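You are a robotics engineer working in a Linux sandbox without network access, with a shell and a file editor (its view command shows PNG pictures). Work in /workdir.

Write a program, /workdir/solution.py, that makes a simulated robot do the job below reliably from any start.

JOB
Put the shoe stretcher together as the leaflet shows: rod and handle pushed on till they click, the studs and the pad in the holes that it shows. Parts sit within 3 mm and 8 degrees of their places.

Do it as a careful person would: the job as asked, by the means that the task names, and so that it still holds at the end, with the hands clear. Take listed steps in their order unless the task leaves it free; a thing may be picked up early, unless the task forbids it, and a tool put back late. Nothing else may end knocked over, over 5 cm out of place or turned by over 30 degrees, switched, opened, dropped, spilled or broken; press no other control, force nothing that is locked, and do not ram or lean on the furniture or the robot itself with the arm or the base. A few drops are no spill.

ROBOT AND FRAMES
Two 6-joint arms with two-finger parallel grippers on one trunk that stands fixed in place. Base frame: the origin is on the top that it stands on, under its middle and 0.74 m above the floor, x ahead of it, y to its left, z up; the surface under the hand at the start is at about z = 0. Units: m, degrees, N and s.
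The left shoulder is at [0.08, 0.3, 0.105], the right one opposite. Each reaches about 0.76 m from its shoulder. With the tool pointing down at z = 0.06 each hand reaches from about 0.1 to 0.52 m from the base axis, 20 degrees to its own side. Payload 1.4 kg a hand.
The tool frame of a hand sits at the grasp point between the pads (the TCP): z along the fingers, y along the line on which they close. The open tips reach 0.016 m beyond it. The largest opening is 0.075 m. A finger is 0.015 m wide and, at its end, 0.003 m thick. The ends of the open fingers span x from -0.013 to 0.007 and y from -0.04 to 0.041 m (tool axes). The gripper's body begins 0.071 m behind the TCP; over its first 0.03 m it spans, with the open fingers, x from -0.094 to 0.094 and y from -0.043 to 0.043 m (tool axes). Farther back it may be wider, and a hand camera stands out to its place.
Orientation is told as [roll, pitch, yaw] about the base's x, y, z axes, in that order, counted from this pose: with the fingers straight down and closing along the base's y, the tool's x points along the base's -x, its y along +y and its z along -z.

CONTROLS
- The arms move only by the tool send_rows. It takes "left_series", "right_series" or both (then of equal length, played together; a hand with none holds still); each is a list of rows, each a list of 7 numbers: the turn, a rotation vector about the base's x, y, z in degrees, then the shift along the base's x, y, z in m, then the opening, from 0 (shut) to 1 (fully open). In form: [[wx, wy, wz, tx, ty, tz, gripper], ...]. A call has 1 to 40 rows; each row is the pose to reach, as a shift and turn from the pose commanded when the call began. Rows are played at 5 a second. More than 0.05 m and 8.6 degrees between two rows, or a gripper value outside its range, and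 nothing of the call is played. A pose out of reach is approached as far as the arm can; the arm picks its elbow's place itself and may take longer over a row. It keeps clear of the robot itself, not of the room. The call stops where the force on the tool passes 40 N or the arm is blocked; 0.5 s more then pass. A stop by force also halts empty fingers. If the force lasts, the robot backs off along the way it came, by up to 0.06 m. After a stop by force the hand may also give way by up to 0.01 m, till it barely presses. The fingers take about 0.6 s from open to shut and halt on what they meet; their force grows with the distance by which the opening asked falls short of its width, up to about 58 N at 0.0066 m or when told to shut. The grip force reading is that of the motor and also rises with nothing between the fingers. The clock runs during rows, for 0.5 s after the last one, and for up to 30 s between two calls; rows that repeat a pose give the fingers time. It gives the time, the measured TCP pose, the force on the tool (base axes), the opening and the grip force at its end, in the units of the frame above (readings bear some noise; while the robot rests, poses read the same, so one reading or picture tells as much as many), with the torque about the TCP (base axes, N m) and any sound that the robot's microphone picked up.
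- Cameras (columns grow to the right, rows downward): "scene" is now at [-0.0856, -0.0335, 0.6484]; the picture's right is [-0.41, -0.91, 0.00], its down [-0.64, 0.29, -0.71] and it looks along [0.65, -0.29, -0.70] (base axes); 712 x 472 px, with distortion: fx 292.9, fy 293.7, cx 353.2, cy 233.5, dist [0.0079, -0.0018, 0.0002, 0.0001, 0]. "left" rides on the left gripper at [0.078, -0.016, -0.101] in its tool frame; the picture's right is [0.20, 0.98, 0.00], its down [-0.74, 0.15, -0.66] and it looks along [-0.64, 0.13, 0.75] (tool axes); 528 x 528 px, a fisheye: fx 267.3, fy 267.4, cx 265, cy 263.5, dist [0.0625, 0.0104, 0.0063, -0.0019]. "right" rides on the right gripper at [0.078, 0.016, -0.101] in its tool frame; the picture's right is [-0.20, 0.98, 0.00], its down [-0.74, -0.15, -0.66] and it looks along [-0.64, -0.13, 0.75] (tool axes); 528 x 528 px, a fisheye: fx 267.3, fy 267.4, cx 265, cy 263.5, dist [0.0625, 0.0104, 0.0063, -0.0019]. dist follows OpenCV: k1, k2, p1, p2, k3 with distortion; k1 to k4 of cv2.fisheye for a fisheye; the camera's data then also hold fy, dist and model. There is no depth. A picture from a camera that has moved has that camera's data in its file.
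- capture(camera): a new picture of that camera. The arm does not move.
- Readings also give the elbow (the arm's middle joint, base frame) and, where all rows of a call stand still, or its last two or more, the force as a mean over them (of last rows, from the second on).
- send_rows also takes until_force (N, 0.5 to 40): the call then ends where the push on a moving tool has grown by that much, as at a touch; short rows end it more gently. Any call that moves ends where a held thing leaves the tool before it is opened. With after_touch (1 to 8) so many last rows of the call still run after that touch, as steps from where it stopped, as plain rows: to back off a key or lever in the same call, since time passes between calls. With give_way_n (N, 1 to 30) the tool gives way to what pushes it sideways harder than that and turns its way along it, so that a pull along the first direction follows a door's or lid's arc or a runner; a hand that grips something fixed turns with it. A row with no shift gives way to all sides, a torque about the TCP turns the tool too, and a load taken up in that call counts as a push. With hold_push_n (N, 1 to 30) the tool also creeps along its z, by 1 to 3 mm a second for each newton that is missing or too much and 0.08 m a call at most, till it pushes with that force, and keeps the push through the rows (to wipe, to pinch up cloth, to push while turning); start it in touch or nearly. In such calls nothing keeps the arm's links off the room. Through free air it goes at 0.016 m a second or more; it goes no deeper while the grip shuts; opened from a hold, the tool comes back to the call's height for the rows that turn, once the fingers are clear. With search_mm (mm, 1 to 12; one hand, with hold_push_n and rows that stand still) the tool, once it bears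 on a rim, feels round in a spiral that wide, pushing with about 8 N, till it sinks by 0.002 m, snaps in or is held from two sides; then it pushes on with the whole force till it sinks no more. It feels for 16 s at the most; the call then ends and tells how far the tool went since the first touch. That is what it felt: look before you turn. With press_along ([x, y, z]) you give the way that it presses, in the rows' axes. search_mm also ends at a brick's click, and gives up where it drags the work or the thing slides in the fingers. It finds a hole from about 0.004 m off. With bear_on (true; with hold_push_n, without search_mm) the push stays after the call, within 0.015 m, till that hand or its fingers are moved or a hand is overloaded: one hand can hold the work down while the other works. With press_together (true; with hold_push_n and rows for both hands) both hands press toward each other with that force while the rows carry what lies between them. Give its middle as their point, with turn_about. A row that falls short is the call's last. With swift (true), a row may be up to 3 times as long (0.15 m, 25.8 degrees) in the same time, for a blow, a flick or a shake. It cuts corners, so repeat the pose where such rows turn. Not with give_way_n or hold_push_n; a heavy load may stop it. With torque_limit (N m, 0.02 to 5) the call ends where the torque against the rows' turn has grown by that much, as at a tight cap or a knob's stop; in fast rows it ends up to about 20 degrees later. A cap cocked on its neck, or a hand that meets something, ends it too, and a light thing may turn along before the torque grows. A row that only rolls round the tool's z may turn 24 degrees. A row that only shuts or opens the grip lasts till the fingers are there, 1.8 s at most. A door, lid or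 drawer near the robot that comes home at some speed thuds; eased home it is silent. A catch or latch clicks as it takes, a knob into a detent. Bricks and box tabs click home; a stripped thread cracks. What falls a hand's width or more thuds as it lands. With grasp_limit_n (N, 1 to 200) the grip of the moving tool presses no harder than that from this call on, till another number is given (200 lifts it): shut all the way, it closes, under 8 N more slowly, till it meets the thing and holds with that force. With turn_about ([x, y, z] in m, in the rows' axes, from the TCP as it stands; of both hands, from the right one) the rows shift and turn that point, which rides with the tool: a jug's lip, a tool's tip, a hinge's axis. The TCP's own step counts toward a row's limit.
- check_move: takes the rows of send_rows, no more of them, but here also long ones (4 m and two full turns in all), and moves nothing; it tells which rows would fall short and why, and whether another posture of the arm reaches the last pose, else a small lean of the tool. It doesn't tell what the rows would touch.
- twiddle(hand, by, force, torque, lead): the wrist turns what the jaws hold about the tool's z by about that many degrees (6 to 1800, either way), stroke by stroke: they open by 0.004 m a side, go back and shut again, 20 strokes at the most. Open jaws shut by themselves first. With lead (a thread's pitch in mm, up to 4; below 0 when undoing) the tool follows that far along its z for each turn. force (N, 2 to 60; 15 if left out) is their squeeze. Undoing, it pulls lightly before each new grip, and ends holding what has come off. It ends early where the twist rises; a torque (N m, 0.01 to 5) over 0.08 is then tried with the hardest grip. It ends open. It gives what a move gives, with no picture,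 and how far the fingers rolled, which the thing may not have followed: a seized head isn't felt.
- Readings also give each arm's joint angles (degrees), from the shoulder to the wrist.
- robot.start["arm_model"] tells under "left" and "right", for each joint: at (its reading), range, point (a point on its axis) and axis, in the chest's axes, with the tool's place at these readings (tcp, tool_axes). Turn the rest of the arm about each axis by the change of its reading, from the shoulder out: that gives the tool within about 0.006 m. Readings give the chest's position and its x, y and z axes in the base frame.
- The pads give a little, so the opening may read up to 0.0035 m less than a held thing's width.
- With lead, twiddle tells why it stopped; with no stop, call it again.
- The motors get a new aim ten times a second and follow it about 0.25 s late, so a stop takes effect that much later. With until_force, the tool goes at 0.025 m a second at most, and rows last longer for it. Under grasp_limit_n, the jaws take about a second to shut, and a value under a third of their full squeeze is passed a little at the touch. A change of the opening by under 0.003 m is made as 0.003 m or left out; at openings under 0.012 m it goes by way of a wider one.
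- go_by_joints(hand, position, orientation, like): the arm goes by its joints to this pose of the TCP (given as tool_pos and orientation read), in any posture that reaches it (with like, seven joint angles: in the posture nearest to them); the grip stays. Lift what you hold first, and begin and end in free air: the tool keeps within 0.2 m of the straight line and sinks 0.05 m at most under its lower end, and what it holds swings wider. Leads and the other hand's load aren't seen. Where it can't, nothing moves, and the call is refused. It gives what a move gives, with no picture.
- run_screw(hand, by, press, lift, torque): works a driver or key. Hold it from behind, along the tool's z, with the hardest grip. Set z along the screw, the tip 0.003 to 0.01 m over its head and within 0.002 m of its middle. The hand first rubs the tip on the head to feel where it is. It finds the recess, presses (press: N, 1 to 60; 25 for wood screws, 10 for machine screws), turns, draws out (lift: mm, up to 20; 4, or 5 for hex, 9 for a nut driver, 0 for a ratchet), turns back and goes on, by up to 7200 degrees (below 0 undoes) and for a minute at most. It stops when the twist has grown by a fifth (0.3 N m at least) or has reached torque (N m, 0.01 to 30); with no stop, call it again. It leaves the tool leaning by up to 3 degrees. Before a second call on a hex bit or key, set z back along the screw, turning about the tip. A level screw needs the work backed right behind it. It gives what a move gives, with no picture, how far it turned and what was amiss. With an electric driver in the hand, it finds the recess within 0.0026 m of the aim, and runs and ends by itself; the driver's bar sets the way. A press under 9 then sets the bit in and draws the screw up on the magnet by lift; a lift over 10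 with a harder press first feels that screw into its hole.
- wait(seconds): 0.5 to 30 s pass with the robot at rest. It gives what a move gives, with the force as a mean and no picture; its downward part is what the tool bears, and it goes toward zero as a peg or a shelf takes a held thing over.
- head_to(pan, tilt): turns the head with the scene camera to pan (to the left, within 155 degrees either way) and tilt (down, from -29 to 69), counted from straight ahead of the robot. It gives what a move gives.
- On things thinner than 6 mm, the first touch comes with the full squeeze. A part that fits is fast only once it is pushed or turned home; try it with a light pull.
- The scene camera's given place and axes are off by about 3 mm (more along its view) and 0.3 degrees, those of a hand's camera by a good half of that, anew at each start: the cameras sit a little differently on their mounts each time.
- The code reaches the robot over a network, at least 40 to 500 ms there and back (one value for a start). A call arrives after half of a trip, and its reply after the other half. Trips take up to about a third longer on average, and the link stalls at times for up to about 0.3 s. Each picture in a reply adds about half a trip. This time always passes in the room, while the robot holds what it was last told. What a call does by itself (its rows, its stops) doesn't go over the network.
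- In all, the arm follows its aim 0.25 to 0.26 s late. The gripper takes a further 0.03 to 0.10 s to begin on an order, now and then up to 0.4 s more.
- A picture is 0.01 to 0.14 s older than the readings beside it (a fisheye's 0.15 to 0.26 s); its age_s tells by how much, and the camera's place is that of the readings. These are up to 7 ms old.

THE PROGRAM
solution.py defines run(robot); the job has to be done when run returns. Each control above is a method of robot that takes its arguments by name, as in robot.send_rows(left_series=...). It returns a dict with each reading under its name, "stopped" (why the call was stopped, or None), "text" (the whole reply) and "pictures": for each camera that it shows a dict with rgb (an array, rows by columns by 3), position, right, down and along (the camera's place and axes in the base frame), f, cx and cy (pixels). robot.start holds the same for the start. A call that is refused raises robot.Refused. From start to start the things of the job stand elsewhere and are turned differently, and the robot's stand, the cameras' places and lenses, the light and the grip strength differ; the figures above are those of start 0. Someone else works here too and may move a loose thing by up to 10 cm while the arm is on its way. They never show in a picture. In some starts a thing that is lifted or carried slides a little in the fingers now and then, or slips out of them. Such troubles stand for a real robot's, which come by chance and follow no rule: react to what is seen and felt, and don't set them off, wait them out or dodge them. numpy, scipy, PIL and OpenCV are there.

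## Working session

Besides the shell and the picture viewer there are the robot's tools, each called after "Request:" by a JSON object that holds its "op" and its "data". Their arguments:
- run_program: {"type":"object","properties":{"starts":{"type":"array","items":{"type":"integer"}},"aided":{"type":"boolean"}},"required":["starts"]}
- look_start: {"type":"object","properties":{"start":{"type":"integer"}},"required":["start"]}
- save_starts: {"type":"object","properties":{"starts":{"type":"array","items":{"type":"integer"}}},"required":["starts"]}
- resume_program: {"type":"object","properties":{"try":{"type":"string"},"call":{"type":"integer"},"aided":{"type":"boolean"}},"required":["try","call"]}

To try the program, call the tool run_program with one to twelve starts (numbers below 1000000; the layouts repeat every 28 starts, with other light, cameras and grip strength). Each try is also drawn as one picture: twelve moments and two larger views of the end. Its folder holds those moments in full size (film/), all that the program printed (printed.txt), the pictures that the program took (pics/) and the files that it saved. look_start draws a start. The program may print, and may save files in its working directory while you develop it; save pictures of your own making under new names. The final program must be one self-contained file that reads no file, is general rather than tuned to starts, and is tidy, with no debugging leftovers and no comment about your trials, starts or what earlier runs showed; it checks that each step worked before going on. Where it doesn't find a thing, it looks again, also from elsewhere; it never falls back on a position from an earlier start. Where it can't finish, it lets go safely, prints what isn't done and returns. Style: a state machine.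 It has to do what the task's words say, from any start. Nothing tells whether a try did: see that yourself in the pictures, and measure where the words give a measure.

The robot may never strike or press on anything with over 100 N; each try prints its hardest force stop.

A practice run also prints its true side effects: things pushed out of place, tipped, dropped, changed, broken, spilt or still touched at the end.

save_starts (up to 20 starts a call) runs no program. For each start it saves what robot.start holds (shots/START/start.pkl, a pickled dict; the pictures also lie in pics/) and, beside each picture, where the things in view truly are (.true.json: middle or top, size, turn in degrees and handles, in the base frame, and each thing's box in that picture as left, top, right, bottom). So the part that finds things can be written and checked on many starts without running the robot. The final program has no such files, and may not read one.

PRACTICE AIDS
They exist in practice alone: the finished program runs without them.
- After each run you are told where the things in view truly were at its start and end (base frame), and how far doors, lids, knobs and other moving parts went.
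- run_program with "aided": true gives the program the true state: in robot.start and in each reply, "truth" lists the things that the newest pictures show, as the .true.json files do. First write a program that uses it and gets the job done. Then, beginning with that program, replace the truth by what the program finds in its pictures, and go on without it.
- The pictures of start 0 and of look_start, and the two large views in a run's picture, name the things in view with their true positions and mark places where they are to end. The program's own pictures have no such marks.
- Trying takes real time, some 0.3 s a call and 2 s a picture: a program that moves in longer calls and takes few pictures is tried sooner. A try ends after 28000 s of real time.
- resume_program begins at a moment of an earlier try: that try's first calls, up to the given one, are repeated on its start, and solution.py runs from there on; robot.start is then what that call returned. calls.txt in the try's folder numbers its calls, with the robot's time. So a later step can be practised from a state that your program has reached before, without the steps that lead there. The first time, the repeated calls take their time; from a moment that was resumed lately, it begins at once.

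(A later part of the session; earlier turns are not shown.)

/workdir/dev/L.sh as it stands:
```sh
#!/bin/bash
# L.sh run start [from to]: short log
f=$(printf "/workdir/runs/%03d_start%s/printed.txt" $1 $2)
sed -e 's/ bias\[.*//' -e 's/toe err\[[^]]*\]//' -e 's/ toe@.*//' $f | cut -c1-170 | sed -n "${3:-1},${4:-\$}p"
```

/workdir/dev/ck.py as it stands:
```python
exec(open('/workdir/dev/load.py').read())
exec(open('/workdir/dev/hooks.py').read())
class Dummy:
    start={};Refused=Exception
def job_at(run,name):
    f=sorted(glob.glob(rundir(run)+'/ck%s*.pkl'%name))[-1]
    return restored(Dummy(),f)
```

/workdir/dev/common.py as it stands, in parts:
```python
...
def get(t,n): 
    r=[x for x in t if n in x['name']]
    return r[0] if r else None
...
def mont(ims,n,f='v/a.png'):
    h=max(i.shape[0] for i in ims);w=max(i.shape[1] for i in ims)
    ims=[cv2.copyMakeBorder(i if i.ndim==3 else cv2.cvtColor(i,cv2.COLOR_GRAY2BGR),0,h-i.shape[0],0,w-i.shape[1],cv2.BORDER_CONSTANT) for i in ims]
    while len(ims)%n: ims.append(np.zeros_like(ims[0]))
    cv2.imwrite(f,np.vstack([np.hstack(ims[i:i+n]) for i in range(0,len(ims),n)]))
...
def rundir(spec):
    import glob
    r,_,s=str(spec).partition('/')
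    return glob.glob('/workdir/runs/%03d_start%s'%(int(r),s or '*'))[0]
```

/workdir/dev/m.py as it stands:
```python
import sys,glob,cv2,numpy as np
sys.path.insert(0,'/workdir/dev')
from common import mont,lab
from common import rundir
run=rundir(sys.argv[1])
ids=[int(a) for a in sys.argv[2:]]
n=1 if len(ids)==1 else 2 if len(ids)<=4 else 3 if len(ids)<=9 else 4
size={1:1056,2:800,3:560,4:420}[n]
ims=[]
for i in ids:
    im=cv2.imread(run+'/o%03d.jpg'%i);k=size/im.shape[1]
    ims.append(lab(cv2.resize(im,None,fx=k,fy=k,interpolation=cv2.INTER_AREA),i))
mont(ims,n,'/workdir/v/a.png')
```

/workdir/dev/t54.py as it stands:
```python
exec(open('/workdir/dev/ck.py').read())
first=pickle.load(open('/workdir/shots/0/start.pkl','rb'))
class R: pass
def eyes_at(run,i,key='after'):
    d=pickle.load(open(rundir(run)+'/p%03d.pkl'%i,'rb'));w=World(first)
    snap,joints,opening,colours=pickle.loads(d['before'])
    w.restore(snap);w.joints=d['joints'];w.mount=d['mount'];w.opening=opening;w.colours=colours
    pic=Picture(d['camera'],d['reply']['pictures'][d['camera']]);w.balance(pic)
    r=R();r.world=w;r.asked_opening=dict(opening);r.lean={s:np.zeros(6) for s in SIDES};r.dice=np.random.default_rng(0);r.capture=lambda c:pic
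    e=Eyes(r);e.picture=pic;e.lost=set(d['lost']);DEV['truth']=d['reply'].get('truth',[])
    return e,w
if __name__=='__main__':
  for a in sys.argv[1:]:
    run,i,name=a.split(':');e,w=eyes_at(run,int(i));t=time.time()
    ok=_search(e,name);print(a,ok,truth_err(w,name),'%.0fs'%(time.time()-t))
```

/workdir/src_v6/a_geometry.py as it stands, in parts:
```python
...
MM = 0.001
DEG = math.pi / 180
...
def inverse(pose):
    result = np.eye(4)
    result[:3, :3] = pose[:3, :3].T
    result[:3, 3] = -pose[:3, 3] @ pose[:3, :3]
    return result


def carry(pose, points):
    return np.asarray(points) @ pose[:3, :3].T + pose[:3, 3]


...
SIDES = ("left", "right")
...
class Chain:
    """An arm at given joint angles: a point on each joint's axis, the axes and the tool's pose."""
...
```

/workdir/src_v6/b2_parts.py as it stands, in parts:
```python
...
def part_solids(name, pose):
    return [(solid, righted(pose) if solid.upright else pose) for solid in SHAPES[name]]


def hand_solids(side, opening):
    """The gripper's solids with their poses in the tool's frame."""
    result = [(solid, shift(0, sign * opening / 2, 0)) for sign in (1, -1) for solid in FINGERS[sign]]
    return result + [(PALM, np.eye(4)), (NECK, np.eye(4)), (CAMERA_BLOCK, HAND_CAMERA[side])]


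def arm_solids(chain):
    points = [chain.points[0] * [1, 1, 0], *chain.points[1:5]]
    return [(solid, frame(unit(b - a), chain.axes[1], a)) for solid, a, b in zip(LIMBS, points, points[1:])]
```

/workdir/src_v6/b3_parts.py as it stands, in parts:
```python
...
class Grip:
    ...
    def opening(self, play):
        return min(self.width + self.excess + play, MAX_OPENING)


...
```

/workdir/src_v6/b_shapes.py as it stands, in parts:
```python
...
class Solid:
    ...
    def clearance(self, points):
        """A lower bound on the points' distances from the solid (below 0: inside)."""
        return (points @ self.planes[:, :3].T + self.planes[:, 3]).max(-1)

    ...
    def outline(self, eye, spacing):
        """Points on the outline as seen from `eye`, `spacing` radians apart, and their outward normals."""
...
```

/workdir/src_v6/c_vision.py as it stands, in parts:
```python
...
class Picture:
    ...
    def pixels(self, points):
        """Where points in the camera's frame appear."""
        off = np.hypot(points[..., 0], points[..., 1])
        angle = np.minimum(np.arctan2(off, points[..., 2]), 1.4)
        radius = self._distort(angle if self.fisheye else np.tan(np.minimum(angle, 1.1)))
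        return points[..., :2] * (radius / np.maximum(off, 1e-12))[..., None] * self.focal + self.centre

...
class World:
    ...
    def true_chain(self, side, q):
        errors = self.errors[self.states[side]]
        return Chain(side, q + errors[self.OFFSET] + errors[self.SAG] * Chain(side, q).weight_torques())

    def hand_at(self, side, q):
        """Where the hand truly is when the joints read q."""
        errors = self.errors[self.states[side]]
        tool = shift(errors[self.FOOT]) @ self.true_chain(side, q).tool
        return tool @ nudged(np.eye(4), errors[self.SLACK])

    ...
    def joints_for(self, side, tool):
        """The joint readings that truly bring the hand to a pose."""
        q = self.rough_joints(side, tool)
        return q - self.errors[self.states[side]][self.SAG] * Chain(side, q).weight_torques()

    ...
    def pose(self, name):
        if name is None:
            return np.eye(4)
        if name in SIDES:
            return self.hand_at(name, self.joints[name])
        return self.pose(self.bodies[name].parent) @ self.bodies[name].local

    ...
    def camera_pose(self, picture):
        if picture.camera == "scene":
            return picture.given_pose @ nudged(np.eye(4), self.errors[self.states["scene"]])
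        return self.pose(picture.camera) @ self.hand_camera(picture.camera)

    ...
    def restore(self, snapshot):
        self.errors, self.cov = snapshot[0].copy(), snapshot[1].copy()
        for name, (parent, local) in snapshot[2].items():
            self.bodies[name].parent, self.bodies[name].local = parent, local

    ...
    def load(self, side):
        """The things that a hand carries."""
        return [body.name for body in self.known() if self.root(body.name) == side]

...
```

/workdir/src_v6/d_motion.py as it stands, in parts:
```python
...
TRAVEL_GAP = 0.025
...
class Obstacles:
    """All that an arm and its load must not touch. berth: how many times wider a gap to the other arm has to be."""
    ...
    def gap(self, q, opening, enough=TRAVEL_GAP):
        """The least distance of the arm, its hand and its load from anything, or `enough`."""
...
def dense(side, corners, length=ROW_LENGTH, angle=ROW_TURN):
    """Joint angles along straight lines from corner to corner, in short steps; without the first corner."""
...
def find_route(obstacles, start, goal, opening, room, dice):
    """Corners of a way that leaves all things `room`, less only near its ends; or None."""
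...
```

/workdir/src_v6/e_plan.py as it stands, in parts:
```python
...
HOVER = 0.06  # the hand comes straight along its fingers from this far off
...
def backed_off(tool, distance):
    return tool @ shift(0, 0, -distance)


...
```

```bash
cd /workdir && cat > dev/t75.py <<'E'
exec(open('/workdir/dev/load.py').read())
S=pickle.load(open('/workdir/dev/probe.pkl','rb'))
S=[s for s in S]
P={s:np.array([Chain(s,c[s]).points[1:5] for c,*_ in S]) for s in SIDES}
T={s:np.array([Chain(s,c[s]).tool for c,*_ in S]) for s in SIDES}
mover=np.array([s[2]=='left' for s in S])
names=[];pts={s:[] for s in SIDES}
for i,n in enumerate('UFW'):
    for t in np.linspace(0,1,5 if n!='W' else 3)[(i>0):]:
        names.append('%s%.2f'%(n,t))
        for s in SIDES: pts[s].append(P[s][:,i]+t*(P[s][:,i+1]-P[s][:,i]))
for x in (-80,-44,0,44,80):
  for y in (-80,-40,0,40,80):
    for z in (-130,-100,-70,-35,0):
        names.append('%d,%d,%d'%(x,y,z))
        for s in SIDES: pts[s].append(T[s][:,:3,:3]@(np.array([x,y,z])*MM)+T[s][:,:3,3])
a,b=np.stack(pts['left'],1),np.stack(pts['right'],1)
A=np.where(mover[:,None,None],a,b);B=np.where(mover[:,None,None],b,a)
d=np.linalg.norm(A[:,:,None]-B[:,None],axis=-1).astype(np.float32)/MM
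left=np.ones(len(S),bool)
lo=np.sort(d,0)[1]
for it in range(16):
    near=(d<lo+8)&left[:,None,None]
    c=near.sum(0);i,j=np.unravel_index(c.argmax(),c.shape)
    print(names[i],names[j],lo[i,j].round(),c[i,j]);left&=~near[:,i,j]
print(left.sum())
E
python3 dev/t75.py; python3 - <<'E'
import pickle
D=pickle.load(open('/workdir/runs/030_start3/probe.pkl','rb'))
for d in D[4:16]: print(d['side'],d['text'][:230].replace('\n',' | '))
E
```

```text
U0.00 U0.00 562.0 106
W1.00 -80,40,-130 66.0 12
0,40,-100 0,0,-130 81.0 11
-44,-40,-70 -80,-80,-130 60.0 10
U0.00 U0.25 532.0 9
-80,-40,-100 W0.50 84.0 9
0,-80,-70 -80,80,-130 32.0 9
44,-80,-70 44,0,0 39.0 9
80,0,-35 -44,80,-70 37.0 9
-44,-40,-35 -44,80,-70 41.0 8
-44,80,-130 -44,-40,-70 34.0 8
44,0,-35 -80,-80,-130 56.0 8
F1.00 -44,-40,-130 110.0 7
-80,80,0 44,-40,-130 51.0 7
-44,80,-70 -80,-80,-130 38.0 7
0,80,-100 -80,0,-100 26.0 7
198
left left hand would fall short: row 29, 30, 31, 32, 33, 34, 35, 36, 37 (row 29: the arm would meet the other arm; short by 0.003 m and 0.0 degrees; another posture of the arm reaches the last pose)
right right hand would fall short: row 27, 28, 29, 30, 31, 32, 33, 34, 35, 36, 37 (row 27: the arm would meet the other arm; short by 0.01 m and 1.0 degrees; another posture of the arm reaches the last pose)
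left left hand would fall short: row 31, 32, 33, 34, 35, 36, 37 (row 31: the arm would meet the other arm; short by 0.005 m and 0.0 degrees; another posture of the arm reaches the last pose)
right every row is in reach
left left hand would fall short: row 26, 27, 28, 29, 30, 31, 32, 33, 34, 35, 36, 37 (row 26: the arm would meet the other arm; short by 0.005 m and 1.0 degrees; another posture of the arm reaches the last pose)
right right hand would fall short: row 27, 28, 29, 30, 31, 32, 33, 34, 35, 36, 37 (row 27: the arm would meet the other arm; short by 0.012 m and 2.0 degrees; another posture of the arm reaches the last pose)
left left hand would fall short: row 25, 26, 27, 28, 29, 30, 31, 32, 33, 34, 35, 36, 37 (row 25: the arm would meet the other arm; short by 0.01 m and 1.0 degrees; another posture of the arm reaches the last pose)
right right hand would fall short: row 27, 28, 29, 30, 31, 32, 33, 34, 35, 36, 37 (row 27: the arm would meet the other arm; short by 0.01 m and 1.0 degrees; another posture of the arm reaches the last pose)
left left hand would fall short: row 29, 30, 31, 32, 33, 34, 35, 36, 37 (row 29: the arm would meet the other arm; short by 0.013 m and 1.0 degrees; another posture of the arm reaches the last pose)
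right right hand would fall short: row 24, 25, 26, 27, 28, 29, 30, 31, 32, 33, 34, 35, 36, 37 (row 24: the arm would meet the other arm; short by 0.015 m and 1.0 degrees; another posture of the arm reaches the last pose)
left left hand would fall short: row 24, 25, 26, 27, 28, 29, 30, 31, 32, 33, 34, 35, 36, 37 (row 24: the arm would meet the other arm; short by 0.012 m and 3.0 degrees; another posture of the arm reaches the last pose)
right right hand would fall short: row 31, 32, 33, 34, 35, 36, 37 (row 31: the arm would meet the other arm; short by 0.004 m and 0.0 degrees; another posture of the arm reaches the last pose)
```

```bash
cd /workdir && dev/L.sh 29 333 1 12 | cut -c1-120; dev/L.sh 29 333 140 185 | cut -c1-190; cat dev/blame.py
```

```text
SURVEY None [call 0, 0 s, clock 0]
  look 1 [2] s board 0.67/128 spacer 0.70/20 handle 0.61/23 LOST['heel']
   leaflet off [-56.8   0.7] 1
  look 2 [4] r rod 0.75/83 LOST['heel']
   leaflet off [16.9  2.1] 1
  look 3 [8] l handle 0.64/11 LOST['heel']
   leaflet off [17.8  2.3] 1
  look 4 [11] s board 0.71/133 spacer 0.65/20 handle 0.61/23 LOST['heel']
   leaflet off [17.8  2.2] 1
CHOOSE rod [call 11, 27 s, clock 28]
FIND rod [call 11, 27 s, clock 28]
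  look 5 [12] s board 0.72/133 rod 0.98/52 spacer 0.70/20 handle 0.70/23 LOST['heel'] | rod err[4. -1.6 -0.2] 
   closed 60.5 for 52.0
PLAN heel [call 174, 587 s, clock 459]
   plan cost 6.7
      left c 0.0 g 0.0 [24.  0. 12.] tilt 58 q [-24  62  41  30 -38 -24] at [301.   57.1] yaw 131
      left c 2.2 g 0.0 [24.  0. 12.] tilt 59 q [-24  -7 148 -18  -3   0] at [ 0.  82.8] yaw 90
      left c 0.8 g 0.0 [20.  0.  2.] tilt 10 q [ -22   26   90   71  -12 -111] at [ 0.  82.8] yaw 90
      left c 0.7 g 0.0 [20.  0.  2.] tilt 10 q [-32  31  81  61  -7 -29] at [-26.6  39.1] yaw -1
MAKE_ROOM heel [call 174, 588 s, clock 459]
PUT_DOWN heel [call 174, 588 s, clock 459]
  look 63 [176] l rack 0.00/15 heel 0.73/102 | heel err[6.9 -0.8 0.1] 
  look 64 [178] l toe 0.69/48 heel 0.72/102 | heel err[7.7 -1.6 0.5] 
  look 65 [182] l heel 0.71/82 | heel err[8.7 -2.3 0.3]  miss[-8.8 1.5 -61.7]
CHOOSE heel [call 182, 613 s, clock 479]
PLAN heel [call 182, 613 s, clock 479]
   plan cost 1.8
      left c 1.1 g 0.0 [20.  0.  2.] tilt 10 q [ -22   28   87   72  -11 -112] at [ 4.5 81.1] yaw 91
      left c 0.7 g 0.0 [20.  0.  2.] tilt 10 q [-32  31  82  61  -7 -29] at [-27.   39.5] yaw -1
MAKE_ROOM heel [call 182, 613 s, clock 479]
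  look 66 [188] r heel 0.71/34 handle 0.58/19 | heel err[8.3 -2. 0.4]  miss[-396.8 226. -111.1]
  look 67 [190] r heel 0.65/37 | heel err[8.1 -2. 0.3]  miss[-395. 228.9 -111.3]
  look 68 [192] r heel 0.62/37 handle 0.70/20 stud3 0.67/12 | heel err[8.1 -2.1 0.3]  miss[-394.2 230.2 -111.5]
  look 69 [194] r heel 0.64/33 handle 0.65/20 | heel err[8.2 -2.1 0.2]  miss[-394.4 230.5 -111.6]
  look 70 [197] r | heel err[8.2 -2.2 0.1]  miss[-394.3 230.7 -111.7]
TAKE heel [call 197, 649 s, clock 520]
  look 71 [200] l heel 0.97/115 left 0.00/106 | heel err[5.3 -0.3 0.3]  miss[-44.7 -1.5 -126. ]
   [201] send_rows !! stopped in row 4 (left hand): the force on the tool passed its limit at 45 N (the readings are from after the stop); the commanded pose is now the m
  TROUBLE stopped in row 4 (left hand): the force on the tool passed its limit at 45 N (the readings are from after the stop); the commanded pose is now the measured one
   closed 69.9 for 52.0
RECOVER heel [call 201, 665 s, clock 530]
CHOOSE heel [call 201, 665 s, clock 530]
PLAN heel [call 201, 665 s, clock 530]
   plan cost 2.3
      right c 0.9 g 0.0 [20.  0.  2.] tilt 40 q [ 47  50  56  46 -25 -32] at [ 0.6 81.3] yaw 88
      right c 1.4 g 0.0 [20.  0.  2.] tilt 40 q [56 40 72 46 33 51] at [-26.   38.5] yaw -1
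MAKE_ROOM heel [call 201, 666 s, clock 530]
  look 72 [210] l heel 0.67/51 | heel err[5.3 -0.4 0.3]  miss[400.7 202.8 -572.6]
  look 73 [212] l heel 0.80/50 | heel err[5.3 -0.4 0.3]  miss[400.8 202.8 -572.5]
  look 74 [214] l heel 0.75/48 | heel err[5.3 -0.4 0.2]  miss[401.3 202.8 -571.9]
  look 75 [216] l heel 0.73/44 | heel err[5.3 -0.4 0.2]  miss[401.9 202.9 -571.1]
  look 76 [218] l heel 0.81/42 | heel err[5.2 -0.4 0.2]  miss[402.6 202.9 -570.5]
  look 77 [220] l heel 0.83/41 | heel err[5.2 -0.3 0.1]  miss[402.4 202.1 -571. ]
  look 78 [222] l heel 0.80/41 | heel err[5.2 -0.3 0.1]  miss[402.4 201.5 -571.3]
  look 79 [224] l heel 0.86/43 | heel err[5.2 -0.3 -0. ]  miss[403.8 201.6 -570.3]
  TROUBLE the left hand doesn't get to the toe
RECOVER heel [call 224, 733 s, clock 591]
CHOOSE heel [call 225, 736 s, clock 594]
def blame(w,side,tool,opening,ignore,extra=()):
    q=w.joints_for(side,tool)
    if joint_room(q).min()<JOINT_MARGIN: return 'joint%d'%joint_room(q).argmin(),-1
    own=[(n,s,tool@p) for n,(s,p) in zip(['tip','root','tip','root','palm','neck','cam'],hand_solids(side,opening))]+[('limb',s,p) for s,p in arm_solids(w.true_chain(side,q))[2:]]
    oth=[(n,s,p) for n,s,p in w.placed_solids() if s.opaque and n not in ignore+(side,side+' arm',OTHER[side],OTHER[side]+' arm')]+[('fix',s,np.eye(4)) for s in (TABLE,*STAND)]+[('holder',s,p) for s,p in extra]
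    r=min((min(s2.clearance(carry(inverse(p2)@p,s.probes)).min(),s.clearance(carry(inverse(p)@p2,s2.probes)).min())-s.margin-s2.margin,n+'-'+n2) for n,s,p in own for n2,s2,p2 in oth)
    return r[1],r[0]
```

```bash
cd /workdir && python3 dev/m.py 29/333 62 65 71 72; grep -n '\[20[01]\]' runs/029_start333/printed.txt | cut -c1-320; sed -n 196,203p runs/029_start333/calls.txt | cut -c1-200; python3 - <<'E'
import pickle,glob
for i in (62,63,64,65,66,70,71,72):
    d=pickle.load(open('/workdir/runs/029_start333/p%03d.pkl'%i,'rb'))
    import numpy as np
    print(i,[(x['name'][-10:],x['centre'],x['yaw']) for x in d['reply'].get('truth',[]) if 'heel' in x['name'] or 'leaflet' in x['name']], np.degrees(d['joints']['left']).round())
E
```

```text
164:  look 71 [200] l heel 0.97/115 left 0.00/106 | heel err[5.3 -0.3 0.3] toe err[6.6 -1.4 0. ] miss[-44.7 -1.5 -126. ]
165:   [201] send_rows !! stopped in row 4 (left hand): the force on the tool passed its limit at 45 N (the readings are from after the stop); the commanded pose is now the measured one
196 520.5 s send_rows
197 520.7 s capture
198 523.3 s send_rows
199 527.9 s send_rows
200 528.1 s capture
201 530.0 s send_rows
202 534.9 s send_rows
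203 536.8 s send_rows
62 [('heel block', [0.683, 0.127, 0.046], 128.0), ('er leaflet', [0.407, 0.343, 0.133], -1.0)] [-24.  62.  41.  30. -38. -24.]
63 [('heel block', [0.398, 0.16, 0.058], 87.0), ('er leaflet', [0.407, 0.343, 0.133], -1.0)] [-24. -11. 144.  -9.  -3.  -0.]
64 [('heel block', [0.396, 0.162, 0.034], 87.0), ('er leaflet', [0.407, 0.343, 0.133], -1.0)] [-24.  -8. 148. -16.  -3.   0.]
65 [('heel block', [0.402, 0.159, 0.032], 87.0), ('er leaflet', [0.407, 0.343, 0.133], -1.0)] [-24. -26. 153.  -7.  -3.   0.]
66 [('heel block', [0.402, 0.159, 0.032], 87.0), ('er leaflet', [0.407, 0.343, 0.133], -1.0)] [ 60. -15.  94.  75.   0.   0.]
70 [('heel block', [0.402, 0.159, 0.032], 87.0), ('er leaflet', [0.407, 0.343, 0.133], -1.0)] [ 60. -15.  94.  75.   0.   0.]
71 [('heel block', [0.403, 0.157, 0.032], 87.0), ('er leaflet', [0.437, 0.186, 0.159], 0.0)] [ -24.   21.   68.   92.  -21. -110.]
72 [('heel block', [0.403, 0.157, 0.032], 87.0), ('er leaflet', [0.436, 0.312, 0.133], 1.0)] [-81. -11. 127.  60. -36. -77.]
```

View /workdir/v/a.png

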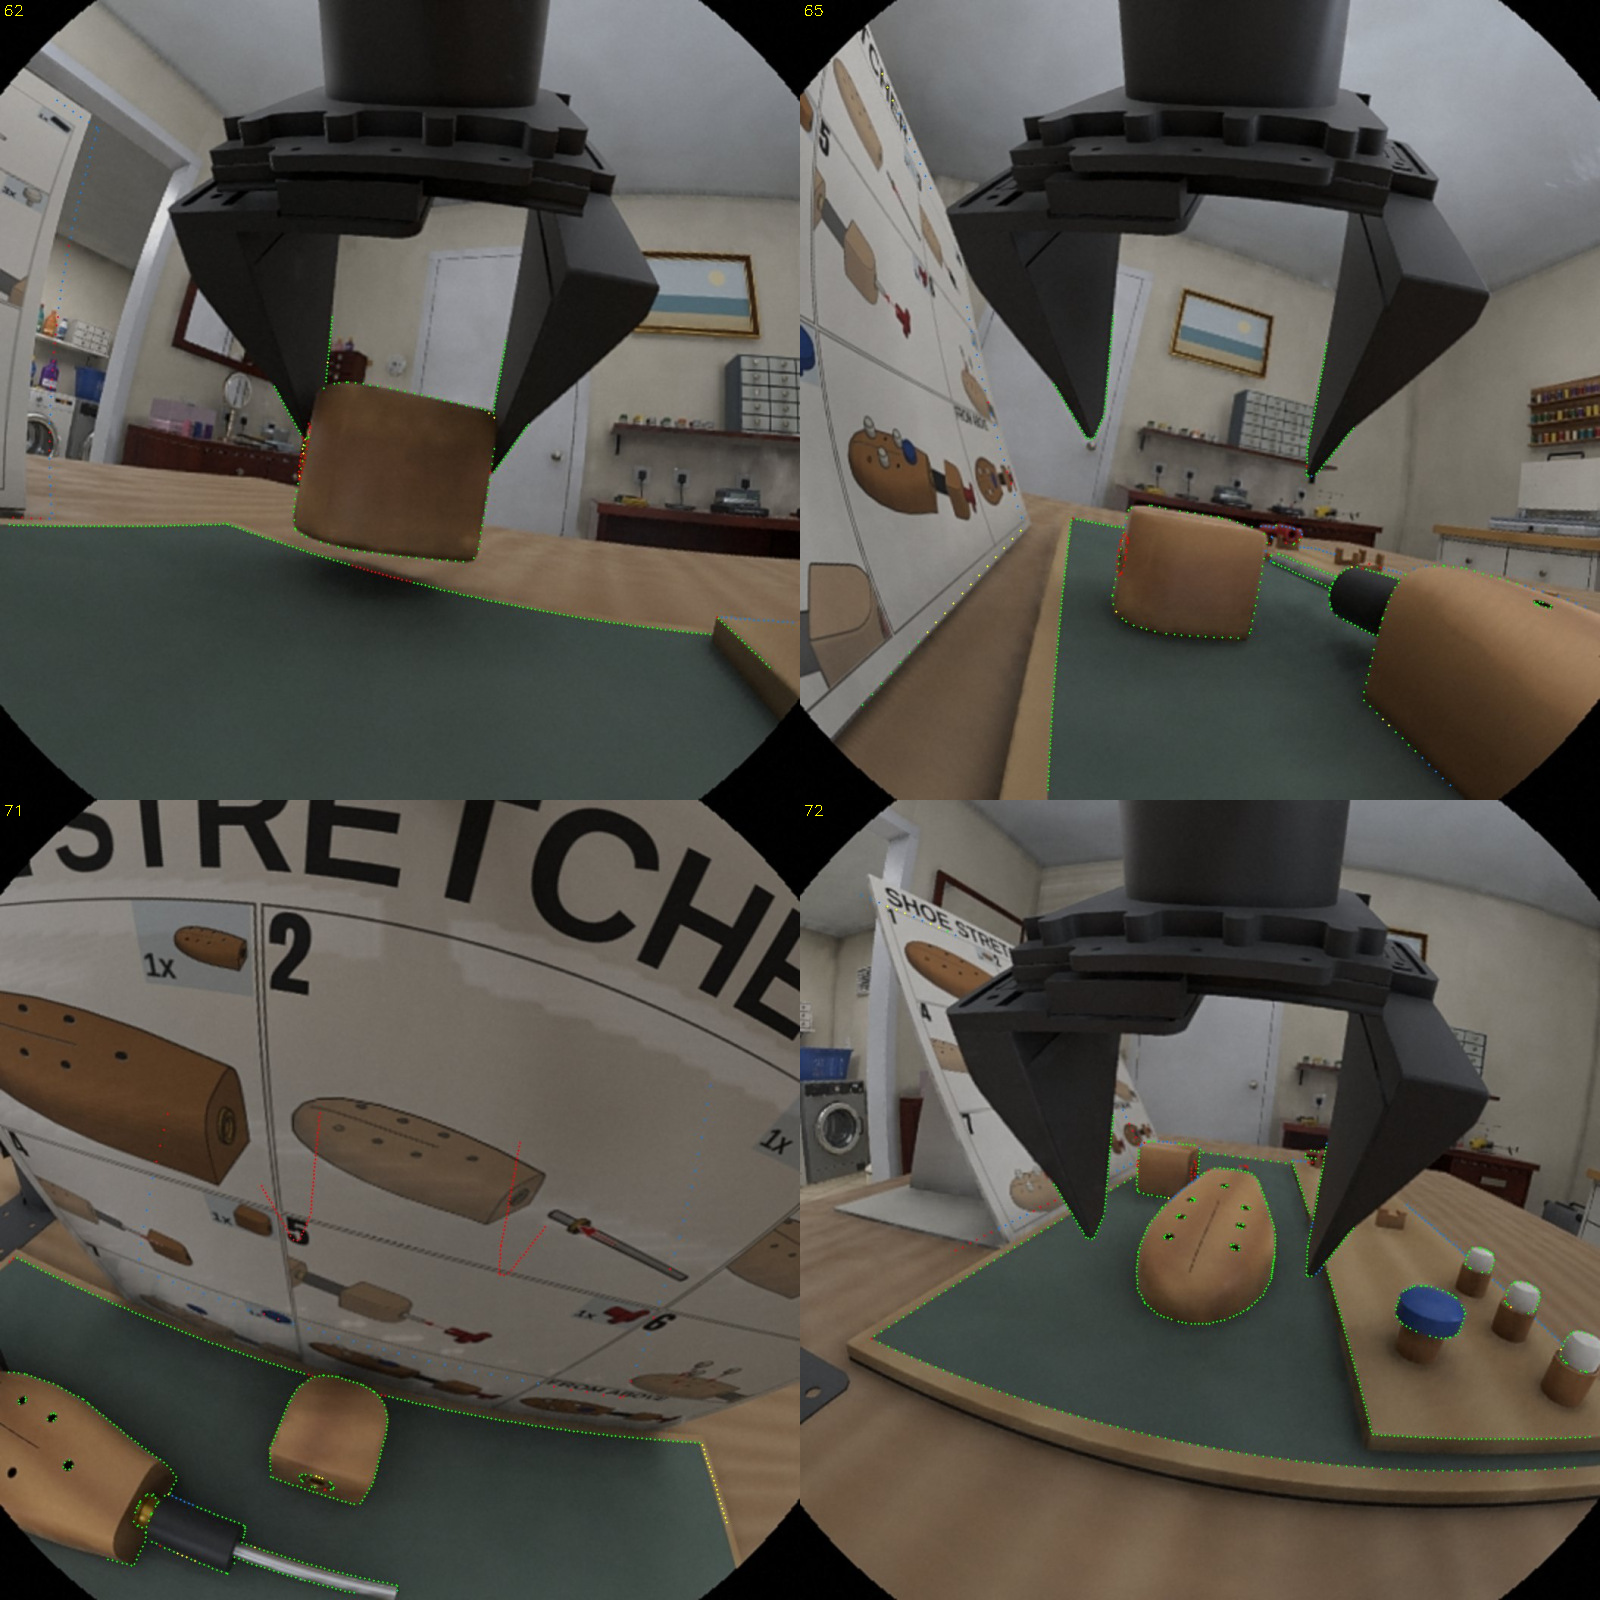

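```bash
cd /workdir && grep -n -i 'leaflet' src/b2_parts.py src/b_shapes.py; sed -n 1,75p src/b_shapes.py | grep -n -i -A6 'probes' | head -50; cat > dev/t76.py <<'E'
exec(open('/workdir/dev/ck.py').read())
job,st=job_at('29/333','197_TAKE');w=job.world;rig=job.rig
side='left';goal=rig.joints_for(side,backed_off(w.pose('heel')@job.leg.grip.tool,HOVER))
print(w.joints[side]/DEG,goal/DEG,w.pose('leaflet')[:3,3])
op=0.07
for room,berth in ((TRAVEL_GAP, 2), (TRAVEL_GAP, 1)):
    ob=Obstacles(w,side,berth=berth);c=find_route(ob,w.joints[side],goal,op,room,rig.dice)
    if c: break
print(np.array(c)/DEG)
N=['tip','root','tip','root','palm','neck','cam','F','W']
for q in dense(side,c,0.03,8*DEG):
    T=w.hand_at(side,q)
    own=[(s,T@p) for s,p in hand_solids(side,op)]+arm_solids(w.true_chain(side,q))[2:]
    g=[min(min(s2.clearance(carry(inverse(p2)@p,s.probes)).min(),s.clearance(carry(inverse(p)@p2,s2.probes)).min()) for s2,p2 in part_solids('leaflet',w.pose('leaflet')))/MM for s,p in own]
    print((q/DEG).round(),(T[:3,3]/MM).round(),'%.0f'%(ob.gap(q,op,0.1)/MM),N[np.argmin(g)],round(min(g)))
E
python3 dev/t76.py
```

```text
src/b2_parts.py:2:# The board's frame lies on the mat, x along the board toward the stretcher's handle, y toward the leaflet.
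src/b2_parts.py:28:def leaflet_solids():
src/b2_parts.py:71:    "board": board_solids(), "rack": rack_solids(), "leaflet": leaflet_solids(), "toe": toe_solids(),
29:        self.probes = along[np.unique(np.round(along / gap), axis=0, return_index=True)[1]]
30-
31-    def clearance(self, points):
32-        """A lower bound on the points' distances from the solid (below 0: inside)."""
33-        return (points @ self.planes[:, :3].T + self.planes[:, 3]).max(-1)
34-
35-    def span(self, eye, rays, margin):
[ 60.2 -15.2  94.3  74.6   0.4   0.3] [ -23.7   27.9   73.1   86.1  -11.8 -111.8] [0.4 0.3 0. ]
[[  60.2  -15.2   94.3   74.6    0.4    0.3]
 [ -23.7   27.9   73.1   86.1  -11.8 -111.8]]
[ 56. -13.  93.  75.  -0.  -6.] [211. 510. 227.] 21 root 28
[ 51. -10.  92.  76.  -1. -12.] [233. 500. 223.] 10 cam 18
[ 46.  -8.  91.  76.  -2. -18.] [255. 488. 218.] 12 cam 20
[ 42.  -6.  90.  77.  -2. -25.] [276. 474. 213.] 11 root 18
[ 37.  -3.  88.  78.  -3. -31.] [297. 458. 208.] 2 root 9
[ 32.  -1.  87.  78.  -4. -37.] [316. 441. 203.] -8 root -1
[ 28.   2.  86.  79.  -4. -43.] [335. 421. 197.] -18 root -12
[ 23.   4.  85.  80.  -5. -50.] [351. 401. 191.] -28 tip -27
[ 18.   6.  84.  80.  -6. -56.] [367. 378. 184.] -34 tip -32
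[ 14.   9.  83.  81.  -6. -62.] [380. 355. 177.] -27 tip -25
[  9.  11.  81.  82.  -7. -68.] [392. 330. 170.] -17 root -15
[  4.  14.  80.  82.  -8. -74.] [402. 304. 162.] -9 palm -7
[ -0.  16.  79.  83.  -8. -81.] [409. 277. 153.] 2 palm 9
[ -5.  18.  78.  84.  -9. -87.] [414. 249. 145.] 24 palm 31
[-10.  21.  77.  84. -10. -93.] [417. 221. 135.] 34 root 50
[-14.  23.  75.  85. -10. -99.] [418. 193. 126.] 30 root 72
[ -19.   25.   74.   85.  -11. -106.] [416. 164. 116.] 26 root 97
[ -24.   28.   73.   86.  -12. -112.] [411. 136. 105.] -1000 F 118
```

```bash
cd /workdir && cat > dev/t77.py <<'E'
import sys
sys.argv=sys.argv[:1]
exec(open('/workdir/dev/t54.py').read())
ims=[]
for run,i,side in (('29/511',14,'right'),('29/511',14,'left'),('29/511',15,'right'),('29/511',16,'left')):
    e,w=eyes_at(run,i);pic=e.picture
    d=pickle.load(open(rundir(run)+'/p%03d.pkl'%i,'rb'));w.restore(d['after'])
    C=inverse(w.camera_pose(pic));k=5
    im=cv2.resize(np.ascontiguousarray(pic.raw[...,::-1].astype(np.uint8)),None,fx=k,fy=k,interpolation=cv2.INTER_CUBIC)
    im=(255*(im/255)**.6).astype(np.uint8)
    for s,p in hand_solids(side,w.opening[side]):
        P=w.pose(side)@p
        for x in pic.pixels(carry(C@P,s.outline(carry(inverse(P),w.camera_pose(pic)[:3,3]),.01)[0])): cv2.circle(im,tuple(int(v*k+2) for v in x),1,(0,255,0),-1)
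    c=pic.pixels(carry(C@w.pose(side),[[0,0,-.1]]))[0];r=70 if pic.camera=='scene' else 110
    x0,y0=[int(max(v-r,0)*k) for v in c]
    ims.append(cv2.resize(im[y0:y0+2*r*k,x0:x0+2*r*k],(600,600)))
mont(ims,2)
E
python3 dev/t77.py
```

```text
Traceback (most recent call last):
  File "/workdir/dev/t77.py", line 16, in <module>
    ims.append(cv2.resize(im[y0:y0+2*r*k,x0:x0+2*r*k],(600,600)))
               ~~~~~~~~~~^^^^^^^^^^^^^^^^^^^^^^^^^^^^^^^^^^^^^^^
cv2.error: OpenCV(4.12.0) /io/opencv/modules/imgproc/src/resize.cpp:4208: error: (-215:Assertion failed) !ssize.empty() in function 'resize'
```

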